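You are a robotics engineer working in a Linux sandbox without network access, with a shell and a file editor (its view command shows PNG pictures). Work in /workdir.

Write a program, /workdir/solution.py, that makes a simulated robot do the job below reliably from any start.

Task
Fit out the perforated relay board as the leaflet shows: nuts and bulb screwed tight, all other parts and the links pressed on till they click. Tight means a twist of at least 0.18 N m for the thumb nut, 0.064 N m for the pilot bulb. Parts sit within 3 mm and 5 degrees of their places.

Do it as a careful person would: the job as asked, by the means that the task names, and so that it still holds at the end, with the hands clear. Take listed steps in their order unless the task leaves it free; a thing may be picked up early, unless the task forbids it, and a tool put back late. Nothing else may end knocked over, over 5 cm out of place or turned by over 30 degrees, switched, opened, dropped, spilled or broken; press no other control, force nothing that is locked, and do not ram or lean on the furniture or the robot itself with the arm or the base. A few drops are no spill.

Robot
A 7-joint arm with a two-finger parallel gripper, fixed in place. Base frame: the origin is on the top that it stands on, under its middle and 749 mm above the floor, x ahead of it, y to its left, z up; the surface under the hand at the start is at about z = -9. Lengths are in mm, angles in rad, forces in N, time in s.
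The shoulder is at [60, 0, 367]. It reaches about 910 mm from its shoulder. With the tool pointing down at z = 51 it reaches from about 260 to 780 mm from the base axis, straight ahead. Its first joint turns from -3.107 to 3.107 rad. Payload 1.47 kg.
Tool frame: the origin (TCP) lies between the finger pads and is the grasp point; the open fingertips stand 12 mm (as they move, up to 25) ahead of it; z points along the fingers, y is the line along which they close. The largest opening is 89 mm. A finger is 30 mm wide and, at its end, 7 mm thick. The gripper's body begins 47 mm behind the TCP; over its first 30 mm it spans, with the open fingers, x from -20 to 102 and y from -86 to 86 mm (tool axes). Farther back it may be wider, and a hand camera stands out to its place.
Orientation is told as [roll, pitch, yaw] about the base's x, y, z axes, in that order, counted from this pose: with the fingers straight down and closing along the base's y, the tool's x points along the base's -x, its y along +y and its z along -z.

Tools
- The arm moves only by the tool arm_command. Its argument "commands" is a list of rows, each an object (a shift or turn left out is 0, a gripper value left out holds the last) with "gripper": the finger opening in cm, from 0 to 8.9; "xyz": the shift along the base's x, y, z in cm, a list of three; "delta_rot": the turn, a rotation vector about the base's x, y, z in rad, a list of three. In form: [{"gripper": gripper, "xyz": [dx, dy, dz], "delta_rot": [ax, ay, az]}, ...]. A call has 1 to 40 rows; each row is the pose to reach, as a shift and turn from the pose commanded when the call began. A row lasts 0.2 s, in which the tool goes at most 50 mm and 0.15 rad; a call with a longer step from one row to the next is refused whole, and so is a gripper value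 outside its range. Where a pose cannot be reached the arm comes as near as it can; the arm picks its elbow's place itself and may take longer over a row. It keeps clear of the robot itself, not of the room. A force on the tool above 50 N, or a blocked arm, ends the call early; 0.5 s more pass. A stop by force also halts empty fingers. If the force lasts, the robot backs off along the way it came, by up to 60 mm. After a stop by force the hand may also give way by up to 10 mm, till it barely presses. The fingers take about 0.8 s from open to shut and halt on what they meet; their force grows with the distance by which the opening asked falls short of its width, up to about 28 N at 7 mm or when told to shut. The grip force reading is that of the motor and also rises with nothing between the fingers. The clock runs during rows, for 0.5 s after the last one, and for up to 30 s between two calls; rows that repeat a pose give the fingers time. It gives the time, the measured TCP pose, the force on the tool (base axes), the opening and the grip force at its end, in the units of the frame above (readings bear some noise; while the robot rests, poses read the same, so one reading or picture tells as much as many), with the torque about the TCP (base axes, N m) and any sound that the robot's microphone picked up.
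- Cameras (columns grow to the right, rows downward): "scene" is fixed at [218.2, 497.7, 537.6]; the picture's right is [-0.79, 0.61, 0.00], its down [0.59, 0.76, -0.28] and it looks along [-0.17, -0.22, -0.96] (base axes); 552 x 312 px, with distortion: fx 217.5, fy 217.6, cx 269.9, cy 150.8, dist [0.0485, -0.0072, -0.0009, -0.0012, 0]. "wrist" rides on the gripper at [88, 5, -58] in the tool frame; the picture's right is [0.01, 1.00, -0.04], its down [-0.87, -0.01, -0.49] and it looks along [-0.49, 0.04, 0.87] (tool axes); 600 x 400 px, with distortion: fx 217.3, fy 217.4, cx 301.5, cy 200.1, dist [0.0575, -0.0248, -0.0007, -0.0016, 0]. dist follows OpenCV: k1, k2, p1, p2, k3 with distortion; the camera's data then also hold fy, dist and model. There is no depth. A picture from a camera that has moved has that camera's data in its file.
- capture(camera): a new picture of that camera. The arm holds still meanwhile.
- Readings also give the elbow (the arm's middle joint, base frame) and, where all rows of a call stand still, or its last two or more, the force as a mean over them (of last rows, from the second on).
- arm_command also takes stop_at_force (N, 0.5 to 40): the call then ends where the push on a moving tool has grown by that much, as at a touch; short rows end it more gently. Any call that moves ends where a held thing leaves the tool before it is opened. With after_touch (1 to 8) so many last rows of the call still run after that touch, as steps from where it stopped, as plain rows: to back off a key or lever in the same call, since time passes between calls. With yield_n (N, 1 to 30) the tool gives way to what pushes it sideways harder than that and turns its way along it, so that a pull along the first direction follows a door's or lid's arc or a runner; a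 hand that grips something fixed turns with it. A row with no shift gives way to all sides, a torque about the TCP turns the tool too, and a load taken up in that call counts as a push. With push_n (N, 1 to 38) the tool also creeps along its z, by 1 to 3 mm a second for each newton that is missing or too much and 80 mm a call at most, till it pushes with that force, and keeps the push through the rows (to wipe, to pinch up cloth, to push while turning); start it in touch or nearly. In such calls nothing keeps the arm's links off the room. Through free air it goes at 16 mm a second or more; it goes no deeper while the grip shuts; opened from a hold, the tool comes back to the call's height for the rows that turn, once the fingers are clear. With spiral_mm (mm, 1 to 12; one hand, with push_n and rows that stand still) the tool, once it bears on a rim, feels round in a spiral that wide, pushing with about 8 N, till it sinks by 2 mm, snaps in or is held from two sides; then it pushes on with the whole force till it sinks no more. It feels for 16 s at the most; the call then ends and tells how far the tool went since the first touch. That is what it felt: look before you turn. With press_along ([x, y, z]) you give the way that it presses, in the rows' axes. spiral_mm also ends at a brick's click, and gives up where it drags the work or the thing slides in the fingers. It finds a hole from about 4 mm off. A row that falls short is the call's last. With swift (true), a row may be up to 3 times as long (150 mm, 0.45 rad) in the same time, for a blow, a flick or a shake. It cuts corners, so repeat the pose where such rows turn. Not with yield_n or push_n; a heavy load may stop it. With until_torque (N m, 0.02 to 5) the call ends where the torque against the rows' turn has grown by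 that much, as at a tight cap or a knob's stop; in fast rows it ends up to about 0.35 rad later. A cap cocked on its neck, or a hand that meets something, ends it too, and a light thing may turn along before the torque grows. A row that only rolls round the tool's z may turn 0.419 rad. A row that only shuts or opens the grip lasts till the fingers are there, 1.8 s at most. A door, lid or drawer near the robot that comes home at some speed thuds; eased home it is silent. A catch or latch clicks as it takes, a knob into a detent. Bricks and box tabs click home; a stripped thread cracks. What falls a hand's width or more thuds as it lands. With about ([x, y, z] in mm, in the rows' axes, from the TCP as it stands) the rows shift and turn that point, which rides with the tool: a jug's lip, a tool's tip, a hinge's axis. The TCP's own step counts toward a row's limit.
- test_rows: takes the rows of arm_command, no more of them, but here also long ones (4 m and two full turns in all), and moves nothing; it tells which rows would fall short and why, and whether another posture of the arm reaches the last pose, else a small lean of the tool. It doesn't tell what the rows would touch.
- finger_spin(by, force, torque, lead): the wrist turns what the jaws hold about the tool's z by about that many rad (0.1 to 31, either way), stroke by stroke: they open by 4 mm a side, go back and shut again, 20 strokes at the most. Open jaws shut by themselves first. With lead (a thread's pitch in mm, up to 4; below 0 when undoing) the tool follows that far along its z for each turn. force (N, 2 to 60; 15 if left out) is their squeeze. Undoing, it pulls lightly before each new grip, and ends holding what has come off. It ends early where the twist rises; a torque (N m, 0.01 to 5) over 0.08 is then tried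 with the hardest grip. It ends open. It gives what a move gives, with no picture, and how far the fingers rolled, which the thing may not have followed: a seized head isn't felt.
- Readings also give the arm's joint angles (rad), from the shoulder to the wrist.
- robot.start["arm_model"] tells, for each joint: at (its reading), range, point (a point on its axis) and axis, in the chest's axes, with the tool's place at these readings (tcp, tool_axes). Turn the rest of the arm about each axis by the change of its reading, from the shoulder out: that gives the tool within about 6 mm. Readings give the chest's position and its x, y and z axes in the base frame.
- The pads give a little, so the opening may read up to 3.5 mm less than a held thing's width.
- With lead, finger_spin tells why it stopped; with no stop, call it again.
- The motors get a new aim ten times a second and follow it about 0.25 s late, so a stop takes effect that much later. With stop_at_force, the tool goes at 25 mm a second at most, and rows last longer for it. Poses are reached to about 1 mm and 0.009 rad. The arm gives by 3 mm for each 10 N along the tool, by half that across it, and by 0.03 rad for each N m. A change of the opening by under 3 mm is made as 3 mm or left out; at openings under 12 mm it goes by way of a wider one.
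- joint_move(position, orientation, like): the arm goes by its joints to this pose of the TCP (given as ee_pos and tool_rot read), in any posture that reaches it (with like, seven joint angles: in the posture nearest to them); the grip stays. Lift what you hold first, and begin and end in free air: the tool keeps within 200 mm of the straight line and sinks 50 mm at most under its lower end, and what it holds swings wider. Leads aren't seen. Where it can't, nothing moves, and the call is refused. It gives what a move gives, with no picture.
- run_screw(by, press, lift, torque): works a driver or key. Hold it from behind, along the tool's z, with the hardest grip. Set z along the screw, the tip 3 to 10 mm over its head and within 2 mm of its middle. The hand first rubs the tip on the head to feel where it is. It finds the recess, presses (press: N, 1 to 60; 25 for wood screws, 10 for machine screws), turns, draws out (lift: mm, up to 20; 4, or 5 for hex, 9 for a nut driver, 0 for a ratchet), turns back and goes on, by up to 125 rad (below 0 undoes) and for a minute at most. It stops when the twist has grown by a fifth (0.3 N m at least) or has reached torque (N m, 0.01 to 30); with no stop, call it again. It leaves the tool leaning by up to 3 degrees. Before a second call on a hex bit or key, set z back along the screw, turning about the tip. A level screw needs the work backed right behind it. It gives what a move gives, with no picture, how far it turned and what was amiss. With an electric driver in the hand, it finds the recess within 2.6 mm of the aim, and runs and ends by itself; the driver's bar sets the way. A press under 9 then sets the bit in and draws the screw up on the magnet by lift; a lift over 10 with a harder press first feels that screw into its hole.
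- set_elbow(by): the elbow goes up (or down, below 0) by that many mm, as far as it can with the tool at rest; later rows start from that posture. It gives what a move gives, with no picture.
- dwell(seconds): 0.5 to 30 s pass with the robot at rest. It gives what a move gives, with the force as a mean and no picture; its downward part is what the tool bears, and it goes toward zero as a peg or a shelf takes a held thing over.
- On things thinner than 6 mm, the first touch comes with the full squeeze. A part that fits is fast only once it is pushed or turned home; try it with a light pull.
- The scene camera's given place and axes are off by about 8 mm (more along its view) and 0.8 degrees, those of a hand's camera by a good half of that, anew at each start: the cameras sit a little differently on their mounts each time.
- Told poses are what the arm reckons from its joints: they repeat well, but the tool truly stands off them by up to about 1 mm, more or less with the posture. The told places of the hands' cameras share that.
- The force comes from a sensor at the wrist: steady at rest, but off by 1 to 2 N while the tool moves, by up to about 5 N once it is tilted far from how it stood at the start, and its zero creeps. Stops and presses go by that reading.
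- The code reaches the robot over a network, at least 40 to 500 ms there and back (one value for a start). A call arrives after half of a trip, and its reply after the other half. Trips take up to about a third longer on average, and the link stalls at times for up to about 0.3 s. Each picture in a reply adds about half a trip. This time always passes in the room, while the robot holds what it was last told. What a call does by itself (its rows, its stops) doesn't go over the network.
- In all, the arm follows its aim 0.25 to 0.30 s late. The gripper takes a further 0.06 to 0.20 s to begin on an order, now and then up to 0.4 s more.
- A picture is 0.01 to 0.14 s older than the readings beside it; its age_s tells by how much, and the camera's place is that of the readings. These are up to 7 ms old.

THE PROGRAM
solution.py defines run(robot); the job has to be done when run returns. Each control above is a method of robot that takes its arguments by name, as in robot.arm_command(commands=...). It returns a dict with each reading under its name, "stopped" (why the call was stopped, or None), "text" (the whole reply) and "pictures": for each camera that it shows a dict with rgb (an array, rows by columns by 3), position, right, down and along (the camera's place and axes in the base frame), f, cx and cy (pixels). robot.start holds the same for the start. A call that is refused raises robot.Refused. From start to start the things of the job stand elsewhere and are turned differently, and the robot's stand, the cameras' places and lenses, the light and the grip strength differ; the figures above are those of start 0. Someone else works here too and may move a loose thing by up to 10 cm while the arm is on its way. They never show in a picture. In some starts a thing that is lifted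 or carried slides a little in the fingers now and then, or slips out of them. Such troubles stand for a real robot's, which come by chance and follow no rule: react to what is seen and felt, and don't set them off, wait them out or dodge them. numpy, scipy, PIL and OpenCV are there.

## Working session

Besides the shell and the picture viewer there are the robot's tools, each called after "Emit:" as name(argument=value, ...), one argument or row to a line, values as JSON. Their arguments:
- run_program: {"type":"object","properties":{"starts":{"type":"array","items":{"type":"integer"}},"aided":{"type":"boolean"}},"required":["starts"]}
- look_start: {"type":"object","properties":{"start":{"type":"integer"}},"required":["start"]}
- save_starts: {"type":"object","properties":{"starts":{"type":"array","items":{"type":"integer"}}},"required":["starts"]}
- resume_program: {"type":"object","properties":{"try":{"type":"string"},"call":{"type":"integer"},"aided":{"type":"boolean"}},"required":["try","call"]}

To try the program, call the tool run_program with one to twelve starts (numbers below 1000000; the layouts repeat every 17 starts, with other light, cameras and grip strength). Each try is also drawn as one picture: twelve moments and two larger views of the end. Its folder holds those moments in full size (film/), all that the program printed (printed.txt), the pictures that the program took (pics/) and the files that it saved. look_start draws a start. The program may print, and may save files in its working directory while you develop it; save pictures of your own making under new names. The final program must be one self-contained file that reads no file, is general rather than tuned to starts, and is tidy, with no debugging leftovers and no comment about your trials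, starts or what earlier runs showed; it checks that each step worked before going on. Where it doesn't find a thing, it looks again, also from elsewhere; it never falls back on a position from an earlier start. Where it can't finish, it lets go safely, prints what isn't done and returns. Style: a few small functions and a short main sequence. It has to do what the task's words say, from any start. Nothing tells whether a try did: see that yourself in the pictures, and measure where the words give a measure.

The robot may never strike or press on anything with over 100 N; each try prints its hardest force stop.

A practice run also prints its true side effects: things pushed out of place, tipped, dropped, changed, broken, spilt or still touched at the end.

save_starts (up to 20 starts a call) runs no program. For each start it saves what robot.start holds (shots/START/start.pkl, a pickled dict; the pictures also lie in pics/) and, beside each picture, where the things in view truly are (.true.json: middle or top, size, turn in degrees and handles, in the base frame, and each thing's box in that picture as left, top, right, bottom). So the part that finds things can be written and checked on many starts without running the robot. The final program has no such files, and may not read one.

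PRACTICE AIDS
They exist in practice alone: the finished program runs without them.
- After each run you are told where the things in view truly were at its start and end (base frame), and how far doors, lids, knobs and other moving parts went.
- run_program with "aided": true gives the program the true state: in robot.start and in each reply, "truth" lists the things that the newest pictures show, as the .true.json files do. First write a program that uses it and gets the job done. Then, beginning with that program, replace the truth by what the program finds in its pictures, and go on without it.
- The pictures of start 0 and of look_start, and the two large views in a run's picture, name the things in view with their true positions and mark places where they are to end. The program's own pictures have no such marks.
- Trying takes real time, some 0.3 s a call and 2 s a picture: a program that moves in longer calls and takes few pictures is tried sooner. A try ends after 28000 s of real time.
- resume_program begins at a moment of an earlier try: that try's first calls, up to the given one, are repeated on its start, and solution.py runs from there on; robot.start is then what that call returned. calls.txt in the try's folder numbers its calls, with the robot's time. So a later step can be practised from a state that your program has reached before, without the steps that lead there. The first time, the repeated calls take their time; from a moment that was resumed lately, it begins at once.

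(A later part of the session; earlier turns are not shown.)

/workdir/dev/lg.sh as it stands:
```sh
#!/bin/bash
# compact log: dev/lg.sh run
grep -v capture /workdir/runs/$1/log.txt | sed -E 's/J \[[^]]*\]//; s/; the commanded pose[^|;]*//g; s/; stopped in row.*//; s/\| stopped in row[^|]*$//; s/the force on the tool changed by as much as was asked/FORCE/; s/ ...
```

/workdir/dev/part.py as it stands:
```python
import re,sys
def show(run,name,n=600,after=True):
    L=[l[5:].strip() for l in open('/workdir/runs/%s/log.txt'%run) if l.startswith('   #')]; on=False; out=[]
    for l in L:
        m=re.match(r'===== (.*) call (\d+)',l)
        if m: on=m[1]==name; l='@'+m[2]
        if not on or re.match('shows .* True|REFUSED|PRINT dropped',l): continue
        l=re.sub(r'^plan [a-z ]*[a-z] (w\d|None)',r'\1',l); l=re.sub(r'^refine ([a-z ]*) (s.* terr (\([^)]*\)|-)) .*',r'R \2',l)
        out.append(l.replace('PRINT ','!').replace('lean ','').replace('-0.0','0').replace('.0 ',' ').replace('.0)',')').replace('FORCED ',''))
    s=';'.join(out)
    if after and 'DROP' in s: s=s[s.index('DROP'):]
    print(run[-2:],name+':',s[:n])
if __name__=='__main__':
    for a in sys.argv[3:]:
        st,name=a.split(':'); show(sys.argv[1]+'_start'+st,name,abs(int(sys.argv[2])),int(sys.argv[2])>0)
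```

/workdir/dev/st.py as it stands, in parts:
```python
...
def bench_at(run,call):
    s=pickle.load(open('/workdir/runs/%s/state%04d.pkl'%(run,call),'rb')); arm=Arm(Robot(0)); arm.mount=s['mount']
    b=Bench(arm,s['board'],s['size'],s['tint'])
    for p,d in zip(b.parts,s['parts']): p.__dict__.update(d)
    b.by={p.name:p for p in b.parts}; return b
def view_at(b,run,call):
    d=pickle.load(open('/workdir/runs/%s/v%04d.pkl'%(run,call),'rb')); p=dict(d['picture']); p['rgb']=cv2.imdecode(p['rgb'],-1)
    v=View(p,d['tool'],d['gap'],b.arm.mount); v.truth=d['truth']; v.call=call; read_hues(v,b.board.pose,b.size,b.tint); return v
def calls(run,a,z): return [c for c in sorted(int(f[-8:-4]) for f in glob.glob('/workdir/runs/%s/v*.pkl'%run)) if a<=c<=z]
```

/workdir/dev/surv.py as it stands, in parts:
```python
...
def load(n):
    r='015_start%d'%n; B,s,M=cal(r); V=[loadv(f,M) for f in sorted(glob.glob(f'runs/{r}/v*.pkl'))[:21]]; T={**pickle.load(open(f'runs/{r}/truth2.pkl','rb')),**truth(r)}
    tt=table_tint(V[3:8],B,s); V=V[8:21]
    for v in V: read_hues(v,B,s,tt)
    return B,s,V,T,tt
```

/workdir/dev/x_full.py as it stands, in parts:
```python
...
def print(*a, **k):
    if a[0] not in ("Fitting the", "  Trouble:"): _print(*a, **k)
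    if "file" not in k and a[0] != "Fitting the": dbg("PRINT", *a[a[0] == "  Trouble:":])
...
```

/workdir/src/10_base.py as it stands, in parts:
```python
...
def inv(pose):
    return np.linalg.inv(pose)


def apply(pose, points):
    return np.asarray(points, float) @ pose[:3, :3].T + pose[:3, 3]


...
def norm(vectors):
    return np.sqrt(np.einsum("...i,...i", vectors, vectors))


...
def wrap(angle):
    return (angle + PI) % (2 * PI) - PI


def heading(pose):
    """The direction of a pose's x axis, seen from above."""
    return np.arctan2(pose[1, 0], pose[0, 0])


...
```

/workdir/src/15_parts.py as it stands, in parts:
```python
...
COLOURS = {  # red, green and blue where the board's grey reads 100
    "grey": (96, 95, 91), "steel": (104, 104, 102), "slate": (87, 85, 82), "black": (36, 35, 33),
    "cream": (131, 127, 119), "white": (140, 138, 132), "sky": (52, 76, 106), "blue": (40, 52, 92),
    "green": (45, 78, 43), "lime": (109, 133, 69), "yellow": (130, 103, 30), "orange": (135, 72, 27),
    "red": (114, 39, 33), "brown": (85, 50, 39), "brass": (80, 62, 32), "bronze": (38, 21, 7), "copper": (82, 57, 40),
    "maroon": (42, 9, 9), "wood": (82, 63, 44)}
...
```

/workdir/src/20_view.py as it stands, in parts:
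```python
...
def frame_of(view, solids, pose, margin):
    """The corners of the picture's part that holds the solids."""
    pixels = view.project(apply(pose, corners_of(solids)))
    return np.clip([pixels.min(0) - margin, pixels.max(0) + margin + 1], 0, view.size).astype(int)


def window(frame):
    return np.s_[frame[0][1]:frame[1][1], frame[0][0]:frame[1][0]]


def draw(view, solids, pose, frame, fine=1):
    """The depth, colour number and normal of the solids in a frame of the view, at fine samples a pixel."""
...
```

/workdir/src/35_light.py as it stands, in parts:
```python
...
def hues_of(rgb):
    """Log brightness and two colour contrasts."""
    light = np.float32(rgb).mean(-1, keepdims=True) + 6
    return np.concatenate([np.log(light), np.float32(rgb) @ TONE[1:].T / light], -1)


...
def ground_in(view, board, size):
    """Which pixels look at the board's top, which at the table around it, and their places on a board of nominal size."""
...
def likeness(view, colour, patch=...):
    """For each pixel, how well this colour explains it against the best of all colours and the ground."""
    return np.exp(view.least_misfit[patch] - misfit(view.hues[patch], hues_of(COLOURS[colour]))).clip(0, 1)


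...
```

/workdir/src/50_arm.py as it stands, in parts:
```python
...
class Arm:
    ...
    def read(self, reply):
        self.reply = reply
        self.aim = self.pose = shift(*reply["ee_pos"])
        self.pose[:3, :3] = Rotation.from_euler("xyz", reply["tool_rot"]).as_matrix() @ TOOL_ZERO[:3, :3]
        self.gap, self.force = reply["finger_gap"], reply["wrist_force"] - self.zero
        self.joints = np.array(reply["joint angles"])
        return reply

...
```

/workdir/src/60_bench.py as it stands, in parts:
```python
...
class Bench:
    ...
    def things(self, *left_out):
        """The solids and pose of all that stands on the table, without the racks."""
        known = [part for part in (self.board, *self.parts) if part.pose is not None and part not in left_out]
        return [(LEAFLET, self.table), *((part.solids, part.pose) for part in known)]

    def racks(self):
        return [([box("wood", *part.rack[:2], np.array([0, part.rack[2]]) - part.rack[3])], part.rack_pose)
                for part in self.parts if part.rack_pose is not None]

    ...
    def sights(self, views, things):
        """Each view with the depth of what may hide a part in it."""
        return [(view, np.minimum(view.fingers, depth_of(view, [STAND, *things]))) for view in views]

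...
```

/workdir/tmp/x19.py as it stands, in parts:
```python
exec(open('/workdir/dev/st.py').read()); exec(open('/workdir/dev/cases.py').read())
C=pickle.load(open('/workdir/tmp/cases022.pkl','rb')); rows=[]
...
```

```bash
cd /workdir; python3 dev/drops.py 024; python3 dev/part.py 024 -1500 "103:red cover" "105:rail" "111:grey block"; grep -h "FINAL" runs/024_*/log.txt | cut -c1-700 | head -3
```

```text
102 ok:  | 
103 ok:  | green block(ND) no place to lo*8
104 ok:  | blue link(ND) not seen in it*1
105 ok:  | !rail slipped out of*1,no way to hold*5,no place to lo*2
106 ok:  | 
107 ok:  | red cover(ND) not seen in it*1
108 ok:  | 
109 ok:  | 
110 ok:  | 
111 ok:  | !grey block(ND) no way to hold*6,not in the fin*1
{'rail': (0, 1), 'nut': (0, 0), 'relay': (0, 0), 'block': (0, 0), 'cover': (0, 0), 'link': (0, 0), 'base': (0, 0), 'breaker': (0, 0), 'switch': (0, 0), 'lampholder': (0, 0), 'bulb': (0, 0), 'carrier': (0, 0)}
03 red cover: 
05 rail: @82;w35 3 0 o4 s2.5;EVENT left the tool 91;!it has slipped out of the fingers;X q0.74 t14 (-0.7 -0.2 0.1 -0.2 12);@111;None;None;None;None;None;!there is no way to hold it;X q0.63 t14 (-0.7 -0.2 -0.1 -0.2 12);@130;None;None;None;None;None;!there is no way to hold it;X q0.54 t14 (-0.5 0 0.2 -0.3 12);@149;None;None;None;None;None;!there is no way to hold it;X q0.45 t14 (-0.6 -0.2 0.1 -0.2 12);X q0.26 t15 (-5.3 113.6 -0.1 179.6 12);!there is no place to look from;X q0.61 t14 (0.5 -30.1 -0.4 -0.3 12);@198;None;None;None;None;None;!there is no way to hold it;X q0.44 t13 (-0.6 -0.2 0.1 -0.3 12);X q0.19 t8 (-4.2 114 -1.2 179.6 12);!there is no place to look from;X q0.53 t14 (0.3 -30.2 0 -0.3 12);@247;None;None;None;None;None;!there is no way to hold it;R s0.58 q0.64 d1.4 terr (0.2 0 0 -0.3 0)
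11 grey block: @573;w48 48 42 o22 s7.0;SETDOWN;t -7.5 (0 0) o0;X q0.09 t0 (9.8 -5.5 -0.2 1.8 0);X q0.14 t0 (0.2 0.1 -0.1 0.6 0);X q0.10 t10 (7.3 -4.2 0.8 1.8 0);X q0.16 t0 (0.1 0.2 -0.3 0.2 0);NOTFOUND grey block;X q0.37 t171 (614 -345 9 -28.3 0);X q0.35 t112 (533.2 -345.5 0.6 -30.8 0);X q0.54 t169 (410.8 -341.9 6.8 -27.9 0);@700;None;None;None;None;None;None;None;None;!there is no way to hold it;X q0.45 t110 (383.8 -342.8 -0.6 -31.3 0);X q0.56 t104 (429.5 -342.8 7.9 -29.9 0);@724;None;None;None;None;None;None;None;!there is no way to hold it;X q0.37 t90 (361.3 -341.3 11 -31.2 0);X q0.55 t177 (429.6 -342.9 7.8 -30.1 0);@749;None;None;None;None;None;None;None;None;!there is no way to hold it;X q0.44 t108 (384.9 -342.7 0.8 -30.9 0);X q0.46 t105 (430.3 -342.7 7.7 -29.7 0);X q0.36 t81 (357.8 -341.4 9.8 -32 0);X q0.56 t1 (411.1 -342.5 10.8 -29 0);@791;None;None;None;!there is no way to hold it;X q0.38 t90 (364.6 -341.6 10.2 -32.3 0);X q0.40 t126 (427 -342.7 6.4 -30.4 0);X q0.43 t3 (451.4 -343.4 1.8 -30.7 0);X q0.43 t178 (427.1 -342.5 9.2 -30 0);@831;w48 8 6 o11 s2.5;!it is not in the fingers as it should be;X q0.49 t178 (397.3 -344.3 8.1 -28.5 0);X q0.52 t1 (427.4 -345.3 7.7 -29.6 0);@869;None;None;None;!there is no way to hold it;X q0.43 t80 (424.4 -344.9 5.9 -29.6 0);X q0.36 t177 (361.7 -343.6 9.8 -30.7 0);X q0.43 t5 (434.9 -345.8 7.6 -30.1 0);X q0.51 t86 (429.2 -345.4 10.5 -29.4 0);@919;None;None;None;None;None;None;!there is no way to hold it;R s0.43 q0.64 d1.3 terr (0.1 0.5 -0.2 0.5 0)
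   # ===== FINAL rai(0.1 0.2 0.1 -0.2 0.0) lefnut(0.6 0.3 0.9 0.0 0.0) rignut(-0.3 0.1 0.9 0.0 0.0) grerel(0.5 0.2 0.1 -0.2 0.0) blurel(0.9 0.6 0.1 0.8 0.0) greblo(1.0 0.3 0.1 0.8 0.0) blublo(0.5 0.5 0.1 0.8 0.0) greblo(0.9 0.2 0.1 0.8 0.0) redcov(0.6 0.8 -0.9 0.0 0.0) whicov(0.5 0.3 -0.8 0.0 0.0) blulin(-0.0 1.0 -0.5 -1.2 0.0) yellin(0.7 0.0 -0.4 0.8 0.0) redlin(-0.1 1.3 -0.7 -0.2 0.0) grelin(0.7 0.7 -0.7 0.8 0.0) fusbas(0.3 0.0 0.3 -0.2 0.0) bre(0.9 0.2 0.2 -0.2 0.0) swi(0.3 -0.3 0.0 -0.2 0.0) lam(-0.2 0.2 -0.1 -0.2 0.0) bul- fuscar(0.3 0.0 -0.6 -0.2 1.0)
   # ===== FINAL rai(-0.0 -1.0 -0.6 0.5 0.0) lefnut(0.0 -0.4 0.1 0.0 0.0) rignut(0.1 -0.2 0.2 0.0 0.0) grerel(-0.2 -0.3 -0.4 0.5 0.0) blurel(0.0 -0.2 -0.3 0.5 0.0) greblo(0.6 -0.2 0.0 0.5 0.0) blublo(-0.4 -0.2 0.1 0.5 0.0) greblo(-0.1 -0.3 0.1 0.5 0.0) redcov- whicov(0.2 0.1 -0.2 0.0 0.0) blulin(0.4 -0.2 0.1 1.5 0.0) yellin(0.6 -0.1 0.1 1.5 0.0) redlin(0.2 0.2 -1.3 0.5 0.0) grelin(0.6 -0.2 -1.2 0.5 0.0) fusbas(-0.3 -0.4 -0.3 0.5 0.0) bre(-0.0 0.2 0.4 -0.5 0.0) swi(-0.5 -0.4 0.4 0.5 0.0) lam(-0.2 -0.8 0.2 0.5 0.0) bul- fuscar(-0.3 -0.4 -0.4 -0.5 1.0)
   # ===== FINAL rai(0.3 -0.1 -0.1 0.2 0.0) lefnut(-0.7 0.2 0.8 0.0 0.0) rignut(0.4 0.6 0.6 0.0 0.0) grerel(0.4 -0.2 0.3 0.2 0.0) blurel(-0.1 0.5 0.3 0.2 0.0) greblo(0.4 -0.4 -0.0 0.2 0.0) blublo(0.8 -0.4 -0.0 0.2 0.0) greblo(0.1 -0.3 -0.1 0.2 0.0) redcov(0.0 0.1 -0.1 0.0 0.0) whicov(0.5 -0.2 -0.2 0.0 0.0) blulin(0.0 -0.1 0.3 0.2 0.0) yellin(0.5 -0.3 0.3 -0.8 0.0) redlin(0.5 -0.3 -0.3 0.2 0.0) grelin(0.7 -0.0 -0.4 0.2 0.0) fusbas- bre(-0.3 -0.1 -0.0 0.2 0.0) swi(0.0 0.4 -0.3 0.2 0.0) lam- bul- fuscar-
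```

```bash
cd /workdir && grep '#' runs/024_start103/log.txt | cut -c6- | grep -n "red cover\|no place\|=====" | head -40 | cut -c1-150; echo; grep '#' runs/024_start111/log.txt | cut -c6- | grep -n "grey block" | head -12 | cut -c1-150; cat runs/024_start111/marks.txt | grep "grey block" | head -20 | tr '\n' ';'; cat dev/st.py dev/mv.py dev/rg.sh
```

```text
17:refine red cover s0.96 q0.56 d1.0 terr - (206.3 506.4 -0.3)
26:===== rail call 81
33:===== left nut call 121
45:===== right nut call 177
56:shows red cover True q0.81 d0.3 (0.0 -0.5 -1.5 0.0 0.0)
60:===== grey relay call 235
67:shows red cover True q0.78 d1.0 (0.0 -0.5 -1.5 0.0 0.0)
72:===== blue relay call 278
82:===== grey block call 322
91:===== blue block call 364
99:===== green block call 404
108:refine red cover s0.62 q0.16 d1.2 terr (16.4 90.2 -1.3 0.0 0.0) (207.0 506.6 -0.6)
109:PRINT there is no place to look from
113:PRINT there is no place to look from
117:PRINT there is no place to look from
121:PRINT there is no place to look from
125:PRINT there is no place to look from
129:PRINT there is no place to look from
133:PRINT there is no place to look from
137:PRINT there is no place to look from
143:===== white cover call 635
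157:===== blue link call 691
168:===== yellow link call 737
180:===== red link call 790
189:===== green link call 833
200:===== fuse base call 878
208:===== breaker call 929
215:===== switch call 967
222:===== lampholder call 1017
230:===== bulb call 1062
238:===== fuse carrier call 1117
246:PRINT Not done: red cover
247:===== FINAL rai(-0.0 -1.0 -0.6 0.5 0.0) lefnut(0.0 -0.4 0.1 0.0 0.0) rignut(0.1 -0.2 0.2 0.0 0.0) grerel(-0.2 -0.3 -0.4 0.5 0.0) blurel(0.0 -0.2 -

10:refine grey block s0.52 q0.36 d1.7 terr (0.1 0.1 -0.1 0.7 0.0) (270.9 -345.9 -7.1)
28:shows grey block False q0.68 d1.3 (0.1 0.1 -0.1 0.7 0.0)
29:refine grey block s0.38 q0.23 d1.4 terr (0.2 0.0 -0.2 0.6 0.0) (271.0 -345.8 -6.9)
52:shows grey block False q0.24 d1.9 (75.4 59.5 -37.4 -30.7 90.0)
106:===== grey block call 573
107:plan grey block w48 lean 48 42 o22 s7.0
108:shows grey block True q0.83 d0.5 (-0.0 0.4 -0.4 2.4 90.0)
117:NOTFOUND grey block
121:===== grey block call 700
122:plan grey block None
123:plan grey block None
124:plan grey block None
143 seek4 grey block;143 examine grey block;152 examine grey block;160 examine grey block;166 examine grey block;278 seek4 grey block;278 examine grey block;285 examine grey block;293 examine grey block;299 examine grey block;559 seek4 grey block;559 examine grey block;566 examine grey block;573 fetch grey block;610 seek4 grey block;610 examine grey block;616 examine grey block;622 examine grey block;628 examine grey block;675 seek19 grey block;# exec this: bench(run, call) rebuilds a Bench from a saved state
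import pickle,os,numpy as np,sys,glob,re,time
exec(open('/workdir/dev/mock.py').read().split("os.makedirs")[0])
exec(''.join(open(f).read() for f in sorted(glob.glob('/workdir/src/*.py'))))
np.set_printoptions(precision=2,suppress=True,linewidth=200)
def states(run): return [(int(c),n) for n,c in re.findall(r'===== (.*) call (\d+)',open('/workdir/runs/%s/log.txt'%run).read())]
def bench_at(run,call):
    s=pickle.load(open('/workdir/runs/%s/state%04d.pkl'%(run,call),'rb')); arm=Arm(Robot(0)); arm.mount=s['mount']
    b=Bench(arm,s['board'],s['size'],s['tint'])
    for p,d in zip(b.parts,s['parts']): p.__dict__.update(d)
    b.by={p.name:p for p in b.parts}; return b
def view_at(b,run,call):
    d=pickle.load(open('/workdir/runs/%s/v%04d.pkl'%(run,call),'rb')); p=dict(d['picture']); p['rgb']=cv2.imdecode(p['rgb'],-1)
    v=View(p,d['tool'],d['gap'],b.arm.mount); v.truth=d['truth']; v.call=call; read_hues(v,b.board.pose,b.size,b.tint); return v
def calls(run,a,z): return [c for c in sorted(int(f[-8:-4]) for f in glob.glob('/workdir/runs/%s/v*.pkl'%run)) if a<=c<=z]
# python3 dev/mv.py RUN call... -> tmp/a.png montage of the views
import sys,pickle,cv2,numpy as np,glob
run=sys.argv[1]; have=sorted(int(f[-8:-4]) for f in glob.glob('/workdir/runs/%s/v*.pkl'%run)); ims=[]
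for c in map(int,sys.argv[2:]):
    c=min(h for h in have if h>=c); im=cv2.imdecode(pickle.load(open('/workdir/runs/%s/v%04d.pkl'%(run,c),'rb'))['picture']['rgb'],-1)[...,::-1]
    im=np.uint8(255*(im/255.)**.75).copy(); cv2.putText(im,str(c),(5,20),0,.7,(0,255,255),2); ims.append(im)
w=2 if len(ims)<=4 else 3; ims+=[ims[0]*0]*(-len(ims)%w)
if w==3: ims=[cv2.resize(i,(510,340),interpolation=cv2.INTER_AREA) for i in ims]
cv2.imwrite('/workdir/tmp/a.png',np.vstack([np.hstack(ims[k:k+w]) for k in range(0,len(ims),w)]))
#!/bin/bash
# dev/rg.sh RUN FROM TO : compact raw log of a range of calls
bash /workdir/dev/lg.sh $1 | awk -v a=$2 -v b=$3 '$1 ~ /^[0-9]+$/ {n=$1} n>=a && n<=b' | sed -E 's/;? ?stops so far: [0-9]+, the hardest at [0-9]+ N//; s/ like=\[[^]]*\]//; s/\[ ?-?0\. +-?0\. +-?0\.\] //; s/\| \| *$//; s/orientation=//; s/position=//; s/\(the readings are from after the stop\)//; s/stop_at_force/saf/; s/^([0-9]+) [0-9.]+ /\1 /' | cut -c1-${4:-210}
```

```bash
cd /workdir && grep '#' runs/024_start111/log.txt | cut -c6- | sed -n '20,60p' | cut -c1-110; echo; grep '#' runs/024_start103/log.txt | cut -c6- | sed -n '108,117p' | cut -c1-110; cat runs/024_start103/marks.txt | grep "red cover" | head -6 | tr '\n' ';'; python3 dev/mv.py 024_start111 130 135 148 155 162 170
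```

```text
refine red link s0.70 q0.52 d1.8 terr - (258.9 249.0 1.8)
refine green link s0.70 q0.74 d1.5 terr - (255.8 211.9 0.9)
shows fuse base False q0.65 d5.2 (-267.8 -81.1 0.3 6.6 0.0)
refine fuse base s0.31 q-0.08 d1.6 terr (-253.6 -66.7 0.2 -2.0 0.0) (459.0 11.6 -7.6)
X q0.19 t166 (-281.5 -114.1 0.6 -78.6 0.0)
X q0.38 t176 (-111.5 -121.1 11.4 -79.7 0.0)
X q0.19 t95 (-294.4 -112.6 -4.3 41.6 0.0)
X q0.07 t96 (-227.5 -38.8 -19.2 -82.4 0.0)
shows grey block False q0.68 d1.3 (0.1 0.1 -0.1 0.7 0.0)
refine grey block s0.38 q0.23 d1.4 terr (0.2 0.0 -0.2 0.6 0.0) (271.0 -345.8 -6.9)
X q0.34 t179 (82.0 -87.1 -21.5 -34.7 0.0)
X q0.46 t8 (87.2 48.3 -22.4 -34.7 0.0)
X q0.36 t180 (84.7 -46.0 -22.3 -34.9 0.0)
X q0.27 t0 (0.2 0.1 -0.1 0.4 0.0)
shows blue block True q0.84 d0.7 (0.1 0.2 -0.0 1.2 0.0)
shows lampholder True q0.88 d1.3 (-0.6 0.2 0.5 -1.1 0.0)
refine rail s0.69 q0.71 d2.7 terr (-0.2 -0.3 -0.0 0.1 0.0) (307.3 -252.5 5.3)
===== rail call 183
plan rail w35 lean 2 0 o0 s4.5
shows rail True q0.71 d0.5 (-0.2 -0.3 -0.0 0.1 0.0)
t 0.5 (-0.1 -0.1) o0
seated rail q0.58 off (-0.3 -0.3 -0.9) terr (0.0 0.1 0.5 -0.5 0.0)
shows right nut True q0.73 d0.4 (-0.3 0.9 0.4 0.0 0.0)
shows green block True q0.00 d0.0 (0.2 -0.1 0.3 0.1 0.0)
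refine left nut s0.87 q0.69 d1.7 terr (0.4 -0.4 1.0 0.0 0.0) (131.4 -403.6 -7.8)
===== left nut call 225
plan left nut w25 lean 0 0 o0 s7.0
shows left nut True q0.64 d0.7 (0.4 -0.4 1.0 0.0 0.0)
t 4.9 (-0.0 0.3) o0
spin 19 
spin 18 the twist at t
seated left nut q0.77 off (0.0 0.4 -0.8) terr (-0.3 0.6 0.4 0.0 0.0)
shows grey block False q0.24 d1.9 (75.4 59.5 -37.4 -30.7 90.0)
X q0.42 t90 (-0.1 0.6 -0.2 17.9 90.0)
X q0.10 t0 (198.5 -71.9 -31.8 33.7 90.0)
X q0.26 t90 (196.5 -78.4 -34.1 56.0 90.0)
X q0.07 t12 (72.6 62.7 -36.6 -33.2 90.0)
shows blue block False q0.78 d4.4 (-3.1 3.0 -0.0 -3.8 0.0)
refine blue block s0.45 q0.68 d0.7 terr (-0.1 0.6 -0.5 0.3 0.0) (322.4 -296.1 -6.6)
refine right nut s0.97 q0.63 d1.6 terr (0.0 0.5 0.9 0.0 0.0) (93.5 -247.0 -7.7)
===== right nut call 321

refine red cover s0.62 q0.16 d1.2 terr (16.4 90.2 -1.3 0.0 0.0) (207.0 506.6 -0.6)
PRINT there is no place to look from
seated grey relay q0.56 off (0.1 0.9 -0.4) terr (-0.2 -0.0 -0.3 0.4 0.0)
shows breaker True q0.61 d0.6 (-0.6 -1.0 -0.9 -0.7 0.0)
shows white cover True q0.90 d0.9 (0.2 -0.3 -1.4 0.0 0.0)
PRINT there is no place to look from
seated grey relay q0.56 off (-0.0 0.9 -0.2) terr (-0.2 -0.0 -0.3 0.3 0.0)
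shows breaker True q0.63 d0.7 (-0.6 -1.0 -0.9 -0.7 0.0)
shows white cover True q0.88 d0.9 (0.2 -0.3 -1.4 0.0 0.0)
PRINT there is no place to look from
471 seek4 red cover;471 examine red cover;492 seek4 red cover;492 examine red cover;513 seek4 red cover;513 examine red cover;
```

View /workdir/tmp/a.png

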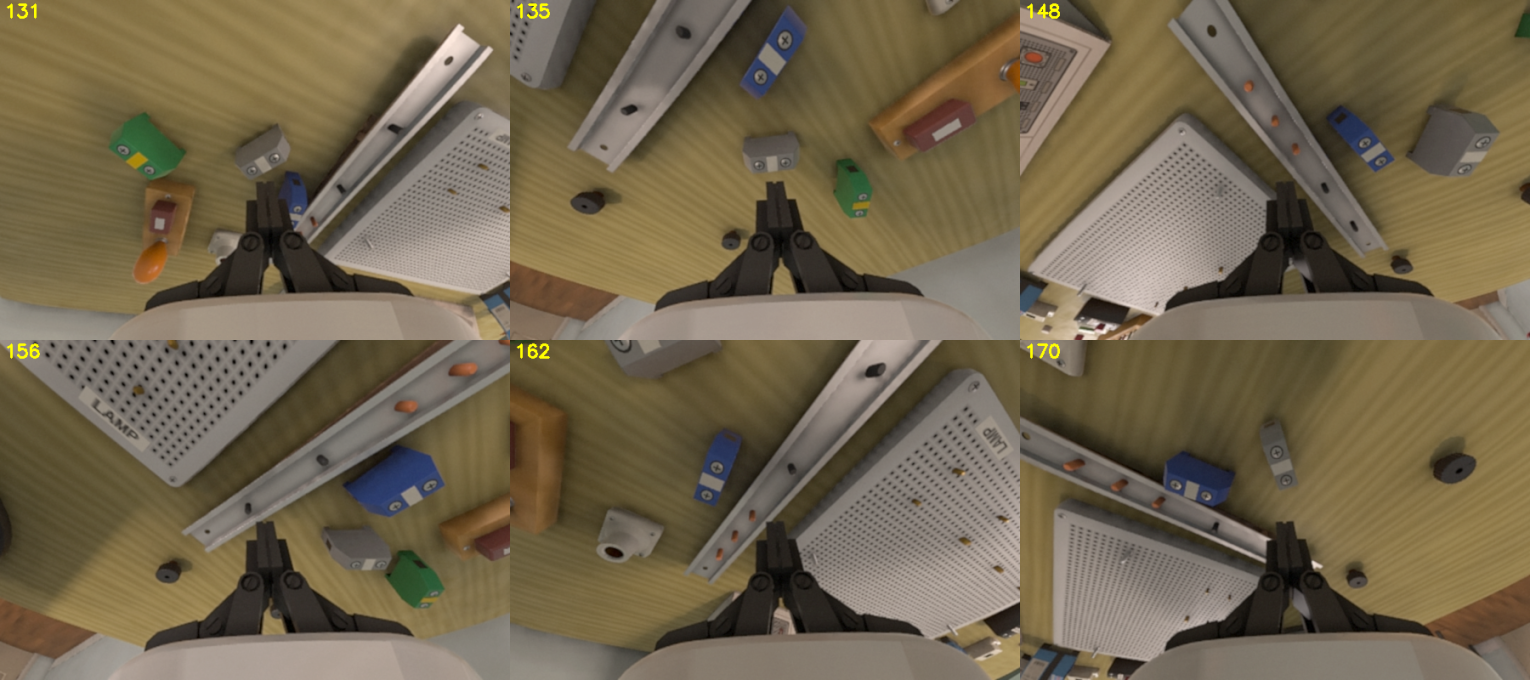

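```bash
cd /workdir && export OMP_NUM_THREADS=1 OPENBLAS_NUM_THREADS=1 && cat > tmp/y1.py <<'E'
exec(open('/workdir/dev/st.py').read())
def report(run,call,name,a,z,pose=None):
    b=bench_at(run,call); p=b.by[name]; print(run,name,'tint',b.tint)
    for c in calls(run,a,z):
        v=view_at(b,run,c); (_,front),=b.sights([v],b.things(p)+b.racks()); frame=frame_of(v,p.solids,p.pose,3)
        if not np.ptp(frame,axis=0).all(): continue
        depth,colours,_=draw(v,p.solids,p.pose,frame); out=[]
        for k,colour in enumerate(COLOURS):
            m=(colours==k)&(depth<front[window(frame)])
            if m.sum(): out.append('%s n%d L%.2f %s'%(colour,m.sum(),likeness(v,colour,window(frame))[m].mean(),np.median(v.hues[window(frame)][m],0)-hues_of(COLOURS[colour])))
        on_board,on_table,_=ground_in(v,b.board.pose,b.size)
        print(c,*out,'| board',np.median(v.hues[on_board],0)-hues_of((100,100,100)) if on_board.sum() else '')
report('024_start111',143,'grey block',126,143)
E
python3 tmp/y1.py
```

```text
024_start111 grey block tint [-0.63 -0.69 -1.12]
128 slate n2829 L0.76 [-0.23 -0.06  0.02] white n1 L0.00 [-1.32  0.24  0.11] | board [ 0.02 -0.01 -0.  ]
131 slate n153 L0.48 [-0.53 -0.05  0.01] | board [ 0.04 -0.06 -0.01]
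133 steel n160 L0.56 [-0.53 -0.04 -0.  ] slate n5348 L0.46 [-0.56 -0.07  0.  ] white n185 L0.15 [-0.65 -0.07 -0.  ] | board [-0.12 -0.01  0.  ]
137 steel n53 L0.55 [-0.19 -0.02  0.01] slate n5130 L0.70 [-0.19 -0.05  0.01] white n51 L0.10 [-1.06  0.01  0.02] | board [ 0.05 -0.   -0.  ]
139 slate n2212 L0.73 [-0.35 -0.12 -0.  ] white n3 L0.00 [-1.65  0.17  0.11] | board [-0.2  -0.07 -0.01]
143 | board [-0.26 -0.01  0.01]
```

```bash
cd /workdir && export OMP_NUM_THREADS=1 OPENBLAS_NUM_THREADS=1 && sed -i "s/^report.*/report('024_start111',166,'grey block',126,143); report('024_start111',166,'grey block',167,172); report('024_start103',404,'red cover',452,471)/" tmp/y1.py && python3 tmp/y1.py; python3 dev/mv.py 024_start103 458 461 463 465 467 469
```

```text
024_start111 grey block tint [-0.63 -0.69 -1.12]
128 slate n24 L0.00 [-1.01  0.1   0.04] | board [ 0.02 -0.01 -0.  ]
131 steel n180 L0.25 [-0.78 -0.07  0.  ] slate n2116 L0.24 [-0.76 -0.01  0.02] white n215 L0.16 [-0.58 -0.05  0.01] | board [ 0.04 -0.06 -0.01]
133 steel n261 L0.14 [-0.87 -0.05  0.02] slate n1494 L0.09 [-0.73 -0.06  0.03] white n322 L0.07 [-0.75 -0.05  0.03] | board [-0.12 -0.01  0.  ]
135 steel n176 L0.16 [-0.86 -0.08  0.  ] slate n2259 L0.18 [-0.69 -0.06  0.  ] white n220 L0.13 [-0.62 -0.06  0.01] | board [-0.07 -0.05  0.  ]
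137 steel n95 L0.22 [-0.77 -0.05  0.01] slate n980 L0.20 [-0.67 -0.03  0.02] white n101 L0.18 [-0.54 -0.06  0.01] | board [ 0.05 -0.   -0.  ]
139 steel n140 L0.36 [-0.61 -0.09  0.01] slate n1459 L0.57 [-0.49 -0.05  0.  ] white n123 L0.30 [-0.41 -0.07  0.01] | board [-0.2  -0.07 -0.01]
141 steel n218 L0.39 [-0.59 -0.07  0.01] slate n1525 L0.61 [-0.45 -0.06  0.01] white n378 L0.30 [-0.43 -0.05  0.02] | board [-0.22 -0.05 -0.  ]
143 steel n108 L0.40 [-0.7  -0.04  0.01] slate n1078 L0.29 [-0.74  0.03  0.04] white n137 L0.28 [-0.45 -0.03  0.02] | board [-0.26 -0.01  0.01]
024_start111 grey block tint [-0.63 -0.69 -1.12]
168 steel n178 L0.17 [-0.84 -0.08  0.01] slate n2220 L0.20 [-0.67 -0.06  0.  ] white n212 L0.15 [-0.59 -0.06  0.01] | board [-0.01 -0.01  0.  ]
170 steel n265 L0.14 [-0.87 -0.06  0.02] slate n1514 L0.11 [-0.73 -0.07  0.03] white n324 L0.08 [-0.73 -0.06  0.02] | board [-0.15 -0.06 -0.01]
172 steel n178 L0.24 [-0.8  -0.07  0.  ] slate n2155 L0.25 [-0.75 -0.01  0.02] white n219 L0.17 [-0.58 -0.05  0.01] | board [-0.02 -0.04 -0.01]
024_start103 red cover tint [-0.31 -0.52 -0.73]
452 red n155 L0.85 [-0.43 -0.    0.06] | board [-0.04 -0.    0.  ]
454 red n168 L0.74 [-0.34  0.03  0.06] | board [-0.02 -0.    0.  ]
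458 red n379 L0.00 [-0.16 -0.55  0.41] | board [-0.2  -0.01  0.01]
462 red n185 L0.00 [-0.05 -0.55  0.4 ] | board [-0.11 -0.    0.  ]
465 red n137 L0.00 [-0.05 -0.55  0.4 ] | board [-0.2  -0.01  0.01]
467 red n187 L0.00 [-0.04 -0.55  0.4 ] | board [-0.08 -0.    0.  ]
469 red n124 L0.01 [-0.04 -0.55  0.4 ] | board [-0.22 -0.01  0.  ]
471 red n198 L0.00 [-0.08 -0.55  0.4 ] | board [-0.02 -0.    0.  ]
```

```bash
cd /workdir && export OMP_NUM_THREADS=1 OPENBLAS_NUM_THREADS=1 && cat > tmp/y2.py <<'E'
exec(open('/workdir/dev/st.py').read())
runs=sorted(d.split('/')[-1] for d in glob.glob('/workdir/runs/02[234]_start*'))
for run in runs[int(sys.argv[1])::2]:
    st=sorted(glob.glob('/workdir/runs/%s/state*.pkl'%run))
    if not st: continue
    b=bench_at(run,int(st[0][-8:-4])); cs=calls(run,0,200)[8:27]; errs={}
    for c in cs:
        v=view_at(b,run,c); (_,front),=b.sights([v],b.things()+b.racks())
        for p in b.parts:
            if norm((v.pose-p.pose)[:2,3])>170: continue
            frame=frame_of(v,p.solids,p.pose,3)
            if not np.ptp(frame,axis=0).all(): continue
            depth,colours,_=draw(v,p.solids,p.pose,frame)
            for k,colour in enumerate(COLOURS):
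                m=ndimage.binary_erosion((colours==k)&(depth<front[window(frame)]+1))
                if m.sum()>30: errs.setdefault(colour,[]).append(np.median(v.hues[window(frame)][m],0)-hues_of(COLOURS[colour]))
    e={k:np.median(x,0) for k,x in errs.items()}
    print(run[9:],b.tint,'all',np.median(list(e.values()),0),' '.join('%s %.2f'%(k[:3],e[k][0]) for k in ('slate','grey','steel','cream','sky','blue','green','black','orange') if k in e),flush=True)
E
(python3 tmp/y2.py 0 > tmp/o0 & python3 tmp/y2.py 1 > tmp/o1; wait); cat tmp/o0 tmp/o1 | sort -n
```

```text
68 [-0.04 -0.28 -0.65] all [-0.18  0.03 -0.  ] sla -0.32 gre -0.17 ste -0.18 cre -0.14 sky -0.47 blu -0.20 gre -0.24 bla -0.22 ora -0.23
69 [ 0.13 -0.21 -0.43] all [-0.06 -0.01 -0.01] sla -0.06 gre -0.09 ste -0.14 cre -0.00 sky -0.21 blu -0.23 gre -0.06 bla -0.11 ora 0.02
70 [ 0.44  0.18 -0.05] all [ 0.18  0.03 -0.01] sla -0.16 gre 0.28 ste 0.09 cre 0.18 sky 0.21 blu 0.14 gre 0.10 bla 0.20 ora 0.28
71 [-0.47 -0.58 -1.06] all [-0.24 -0.01 -0.01] sla -0.25 gre -0.25 ste -0.32 cre -0.17 sky -0.22 blu -0.33 gre -0.38 bla -0.40 ora -0.23
72 [ 0.2  -0.09 -0.28] all [ 0.21  0.   -0.02] sla -0.26 gre 0.00 ste 0.10 cre 0.34 sky 0.04 blu 0.08 gre 0.18 bla 0.13 ora 0.24
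74 [ 0.12 -0.12 -0.26] all [-0.01  0.01 -0.01] sla -0.28 gre -0.01 ste -0.03 cre 0.03 sky 0.15 blu -0.10 gre -0.04 bla -0.06 ora 0.06
75 [ 0.2   0.08 -0.19] all [ 0.15 -0.03 -0.02] sla -0.00 gre 0.13 ste 0.17 cre 0.17 sky 0.15 blu 0.06 gre 0.13 bla 0.13 ora 0.17
76 [-0.09 -0.21 -0.57] all [-0.11 -0.01 -0.01] sla -0.25 gre -0.19 ste -0.28 cre -0.02 sky -0.10 blu -0.29 gre -0.21 bla -0.20 ora -0.11
78 [-0.05 -0.25 -0.45] all [0.07 0.01 0.  ] sla 0.00 gre 0.04 ste -0.07 cre 0.14 sky 0.01 blu -0.04 gre -0.07 bla 0.00 ora 0.08
81 [ 0.14 -0.08 -0.5 ] all [0.04 0.02 0.01] sla -0.17 gre 0.04 ste 0.07 cre 0.04 sky 0.00 blu -0.04 gre 0.10 bla 0.08 ora 0.09
83 [ 0.11 -0.13 -0.27] all [ 0.02 -0.   -0.  ] sla -0.18 gre 0.09 ste -0.18 cre 0.06 sky 0.05 blu -0.05 gre -0.12 bla 0.01 ora 0.02
84 [ 0.11 -0.15 -0.51] all [-0.12  0.03 -0.  ] sla -0.43 gre -0.16 ste -0.23 cre -0.12 sky -0.24 blu -0.18 gre -0.22 bla -0.09 ora -0.13
85 [-0.23 -0.28 -0.64] all [-0.01 -0.03  0.02] sla -0.01 gre 0.02 ste -0.07 cre -0.07 sky -0.26 blu -0.06 gre -0.06 bla -0.11 ora 0.04
86 [-0.25 -0.54 -0.67] all [-0.11 -0.01 -0.01] sla -0.47 gre -0.09 ste -0.18 cre -0.06 sky -0.23 blu -0.25 gre -0.07 bla -0.18 ora -0.06
87 [ 0.17 -0.03 -0.42] all [ 0.05  0.04 -0.  ] sla -0.29 gre 0.05 ste 0.01 cre 0.16 sky 0.03 blu -0.02 gre -0.04 bla 0.08 ora 0.11
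88 [-0.3  -0.53 -0.79] all [-0.29 -0.   -0.  ] sla -0.25 gre -0.36 ste -0.41 cre -0.35 sky -0.22 blu -0.50 gre -0.29 bla -0.43 ora -0.15
89 [ 0.4   0.12 -0.22] all [ 0.22  0.04 -0.02] sla -0.20 gre 0.23 ste 0.11 cre 0.30 sky 0.16 blu 0.16 gre 0.26 bla 0.22 ora 0.27
90 [-0.08 -0.26 -0.46] all [-0.13  0.01  0.01] sla -0.38 gre -0.19 ste -0.26 cre -0.21 sky 0.02 blu -0.17 gre -0.11 bla -0.13 ora -0.04
91 [ 0.08 -0.16 -0.44] all [-0.1   0.01 -0.  ] sla -0.41 gre -0.11 ste -0.10 cre -0.11 sky -0.01 blu -0.12 gre -0.05 bla -0.08 ora -0.02
92 [-0.1  -0.31 -0.4 ] all [-0.07 -0.01 -0.  ] sla -0.26 gre -0.07 ste -0.04 cre -0.04 sky -0.03 blu -0.14 gre -0.09 bla -0.14 ora 0.05
97 [-0.09 -0.23 -0.72] all [-0.05  0.03  0.02] sla -0.22 gre -0.09 ste -0.05 cre -0.02 sky -0.26 blu -0.07 gre -0.06 bla -0.11 ora -0.03
98 [ 0.04 -0.14 -0.81] all [ 0.06  0.03 -0.01] sla -0.27 gre 0.06 ste 0.02 cre 0.03 sky 0.01 blu 0.10 gre 0.10 bla 0.01 ora 0.14
101 [ 0.01 -0.29 -0.66] all [-0.04  0.03  0.01] sla -0.37 gre -0.08 ste -0.09 cre 0.01 sky -0.11 blu -0.14 gre -0.15 bla -0.04 ora -0.01
102 [-0.27 -0.49 -0.72] all [-0.08 -0.   -0.  ] sla 0.00 gre -0.11 ste -0.10 cre -0.10 sky -0.26 blu -0.03 gre -0.12 bla -0.19 ora -0.06
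103 [-0.31 -0.52 -0.73] all [-0.23 -0.02  0.  ] sla -0.23 gre -0.23 ste -0.25 cre -0.22 sky -0.35 blu -0.45 gre -0.25 bla -0.23 ora -0.08
104 [ 0.12 -0.05 -0.31] all [0.02 0.01 0.  ] sla -0.18 gre -0.12 ste 0.02 cre 0.16 sky -0.14 blu 0.03 gre -0.07 bla 0.00 ora 0.05
105 [-0.44 -0.61 -0.88] all [-0.32  0.02  0.01] sla -0.27 gre -0.44 ste -0.32 cre -0.17 sky -0.45 blu -0.43 gre -0.41 bla -0.47 ora -0.40
106 [ 0.22  0.04 -0.38] all [0.05 0.02 0.  ] sla -0.36 gre -0.08 ste -0.08 cre 0.17 sky -0.11 blu -0.05 gre 0.09 bla 0.02 ora 0.02
107 [ 0.18  0.05 -0.63] all [0.02 0.03 0.01] sla -0.26 gre -0.22 ste -0.15 cre 0.17 sky -0.14 blu -0.08 gre -0.06 bla 0.02 ora -0.07
108 [ 0.19  0.05 -0.27] all [0.03 0.04 0.  ] sla -0.40 gre 0.03 ste -0.03 cre 0.04 sky 0.17 blu -0.01 gre -0.03 bla 0.02 ora 0.05
109 [ 0.15  0.05 -0.45] all [0.15 0.02 0.01] sla -0.10 gre 0.13 ste 0.10 cre 0.16 sky 0.08 blu 0.07 gre 0.22 bla 0.13 ora 0.17
110 [ 0.01 -0.27 -0.55] all [-0.04  0.02 -0.01] sla -0.05 gre -0.17 ste -0.02 cre -0.03 sky 0.02 blu -0.10 gre -0.13 bla -0.13 ora -0.12
111 [-0.63 -0.69 -1.12] all [-0.46 -0.05  0.01] sla -0.79 gre -0.46 ste -0.55 cre -0.46 sky -0.30 blu -0.49 gre -0.47 bla -0.46 ora -0.36
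```

View /workdir/tmp/a.png

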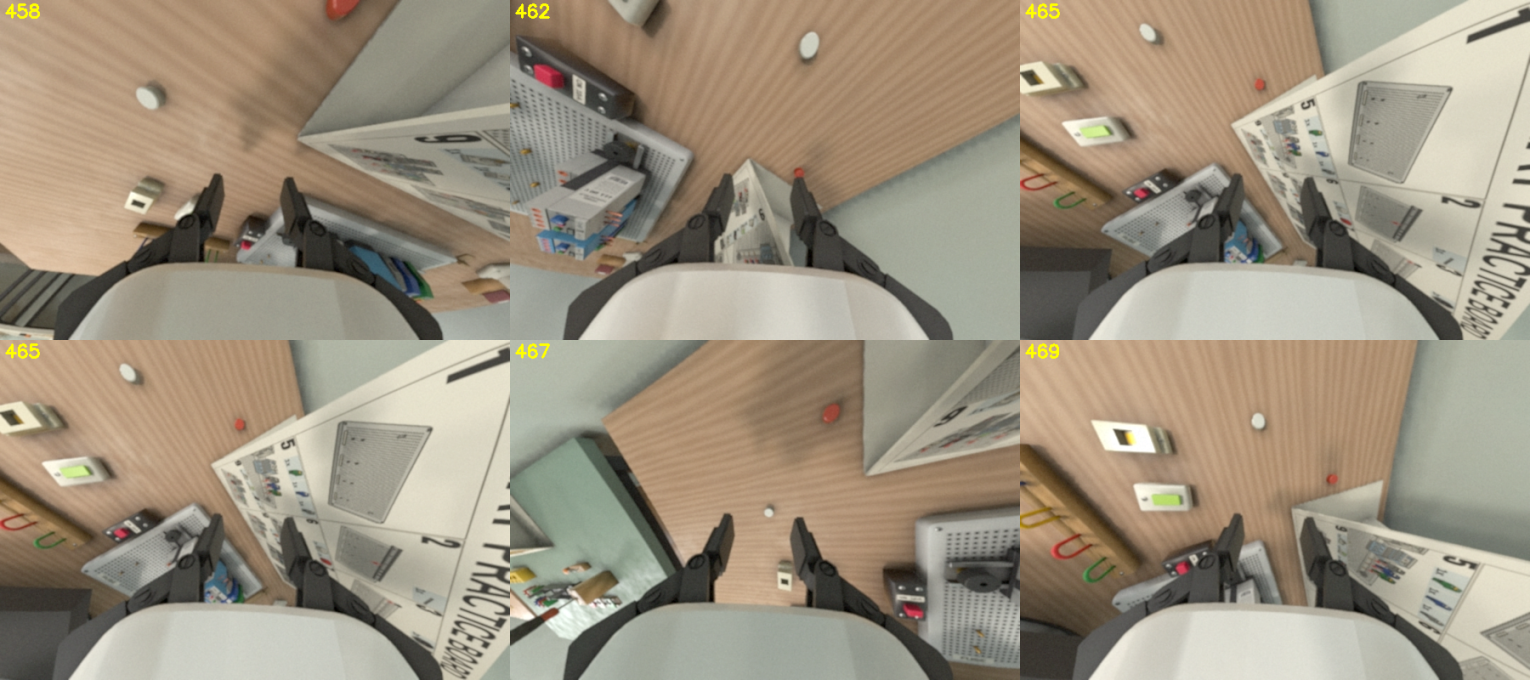

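```bash
cd /workdir && export OMP_NUM_THREADS=1 OPENBLAS_NUM_THREADS=1
cat > tmp/y3.py <<'E'
exec(open('/workdir/dev/st.py').read())
seen=set()
for run in sorted(d.split('/')[-1] for d in glob.glob('/workdir/runs/02[234]_start*')):
    st=sorted(glob.glob('/workdir/runs/%s/state*.pkl'%run))
    if not st: continue
    s=pickle.load(open(st[0],'rb')); n=int(run[9:])
    for c in calls(run,0,80):
        t=[t for t in pickle.load(open('/workdir/runs/%s/v%04d.pkl'%(run,c),'rb'))['truth'] if 'leaflet' in t['name']]
        if t: t=t[0]; print(n%17,n,'%.2f'%s['size'],apply(inv(s['board']),t['centre']).round(),t['size'],round(np.degrees(wrap(np.radians(t['yaw'])-heading(s['board']))))); break
E
python3 tmp/y3.py | sort -n | paste - - ; bash dev/rg.sh 024_start105 83 96 190; python3 dev/mv.py 024_start105 85 106 108 110
```

```text
0 102 1.03 [-41. 303. 113.] [412.0, 189.0, 260.0] 1	0 68 1.03 [-40. 303. 113.] [412.0, 189.0, 260.0] 1
0 85 1.03 [-41. 303. 113.] [412.0, 189.0, 260.0] 1	2 87 1.02 [-21. 297. 108.] [392.0, 180.0, 248.0] -2
3 105 0.99 [ -2. 300. 123.] [441.0, 202.0, 278.0] -1	4 106 1.00 [-56. 292. 120.] [433.0, 198.0, 273.0] -1
4 72 1.00 [-57. 293. 121.] [433.0, 198.0, 273.0] -1	4 89 1.00 [-56. 293. 121.] [433.0, 198.0, 273.0] -1
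6 108 0.97 [-61. 291. 123.] [440.0, 202.0, 278.0] -2	6 74 0.97 [-61. 290. 123.] [440.0, 202.0, 278.0] -2
6 91 0.97 [-61. 290. 123.] [440.0, 202.0, 278.0] -2	7 109 1.00 [ -0. 288. 119.] [429.0, 197.0, 271.0] 0
7 92 1.00 [ -0. 289. 120.] [429.0, 197.0, 271.0] 0	8 76 1.01 [-41. 277. 113.] [410.0, 188.0, 259.0] -2
9 111 1.00 [-36. 268. 111.] [401.0, 184.0, 253.0] -1	12 97 0.97 [ -0. 289. 128.] [452.0, 207.0, 285.0] 0
13 81 1.01 [  6. 298. 122.] [435.0, 199.0, 275.0] 1	13 98 1.02 [  5. 297. 121.] [435.0, 199.0, 275.0] 1
15 83 0.99 [-72. 273. 115.] [410.0, 188.0, 259.0] 4	16 101 1.06 [-11. 296. 121.] [435.0, 200.0, 275.0] -2
16 84 1.05 [-11. 296. 120.] [435.0, 200.0, 275.0] -2	
83 joint_m [327.06 88.78 77.51] [ 0.02 -0.06 -2.52] -> [327.7 89.3 78.1] [0.022 -0.056 -2.518] F [0.1 0.0 -0.1] [-0.01 0.01 0.0] g 0.0 21.8 
84 n2 [0. 0. 0.] g3.95 saf=10 -> [327.0 88.2 77.9] [0.023 -0.056 -2.517] F [-0.2 -0.1 -0.1] [0.01 -0.02 0.0] g 40.0 0.0 
 # shows rail True q0.64 d0.3 (-0.5 0.7 0.6 0.1 3.0)
86 n3 [ 0. 0. -22.] -> [327.2 88.2 55.6] [0.023 -0.056 -2.517] F [-0.1 -0.3 0.1] [0.04 -0.02 0.0] g 40.0 0.3 
87 n12 [ 0. 0. -29.4] saf=5 -> [327.6 89.0 25.9] [0.023 -0.056 -2.517] F [-0.2 -0.2 0.1] [0.02 -0.03 0.01] g 40.0 0.1 
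88 n1 [0. 0. 0.] g0.0 -> [327.7 89.1 26.0] [0.023 -0.056 -2.517] F [0.4 0.4 0.7] [-0.04 0.05 0.0] g 34.4 27.9 
89 n2 [ 0. 0. 16.] -> [326.8 88.7 42.2] [0.023 -0.056 -2.517] F [0.0 0.0 -0.9] [0.0 0.0 0.0] g 34.4 27.7 
90 n1 [ 0. 0. 16.3] -> [326.4 88.3 58.7] [0.023 -0.056 -2.517] F [0.1 -0.1 -0.1] [0.0 0.03 -0.01] g 34.4 0.1 
91 joint_m [327.88 120.55 65.83] [ 0.04 -0.04 -2.8 ] -> [326.9 88.5 58.8] [0.023 -0.056 -2.517] F [0.2 -0.2 0.0] [0.01 0.03 0.0] g 0.0 22.8 | the held thing left the tool| stopped: the held 
 # EVENT left the tool 91
 # PRINT it has slipped out of the fingers
92 n1 [ 0. -0. -0.] g0.0 -> [326.8 88.5 58.8] [0.023 -0.056 -2.517] F [-0.1 0.0 0.0] [-0.01 -0.01 -0.01] g 0.0 22.9 
93 n5 [ 0. 0. 40.] -> [326.6 88.3 98.7] [0.023 -0.056 -2.517] F [0.0 -0.1 0.1] [0.01 0.0 0.0] g 0.0 23.1 
94 joint_m [300.9 31.01 141.65] [ 0. -0. -2.02] -> [300.3 31.0 141.7] [-0.002 0.002 -2.016] F [0.2 0.0 -0.1] [0.0 0.02 0.0] g 0.0 22.1 
 # shows right nut True q0.85 d1.1 (-1.0 -0.4 0.9 0.0 0.0)
 # shows grey block True q0.81 d0.2 (-0.2 -0.1 0.3 0.4 0.0)
 # shows green block True q0.83 d0.3 (-0.4 0.1 0.1 -0.1 0.0)
 # shows lampholder True q0.88 d0.1 (-0.9 -0.2 0.7 -0.5 0.0)
96 joint_m [369.93 34.31 132.27] [ 0.15 0.14 -2.07] -> [370.8 34.3 132.6] [0.148 0.147 -2.07] F [0.6 -0.3 0.5] [0.03 0.07 0.02] g 0.0 22.1 
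```

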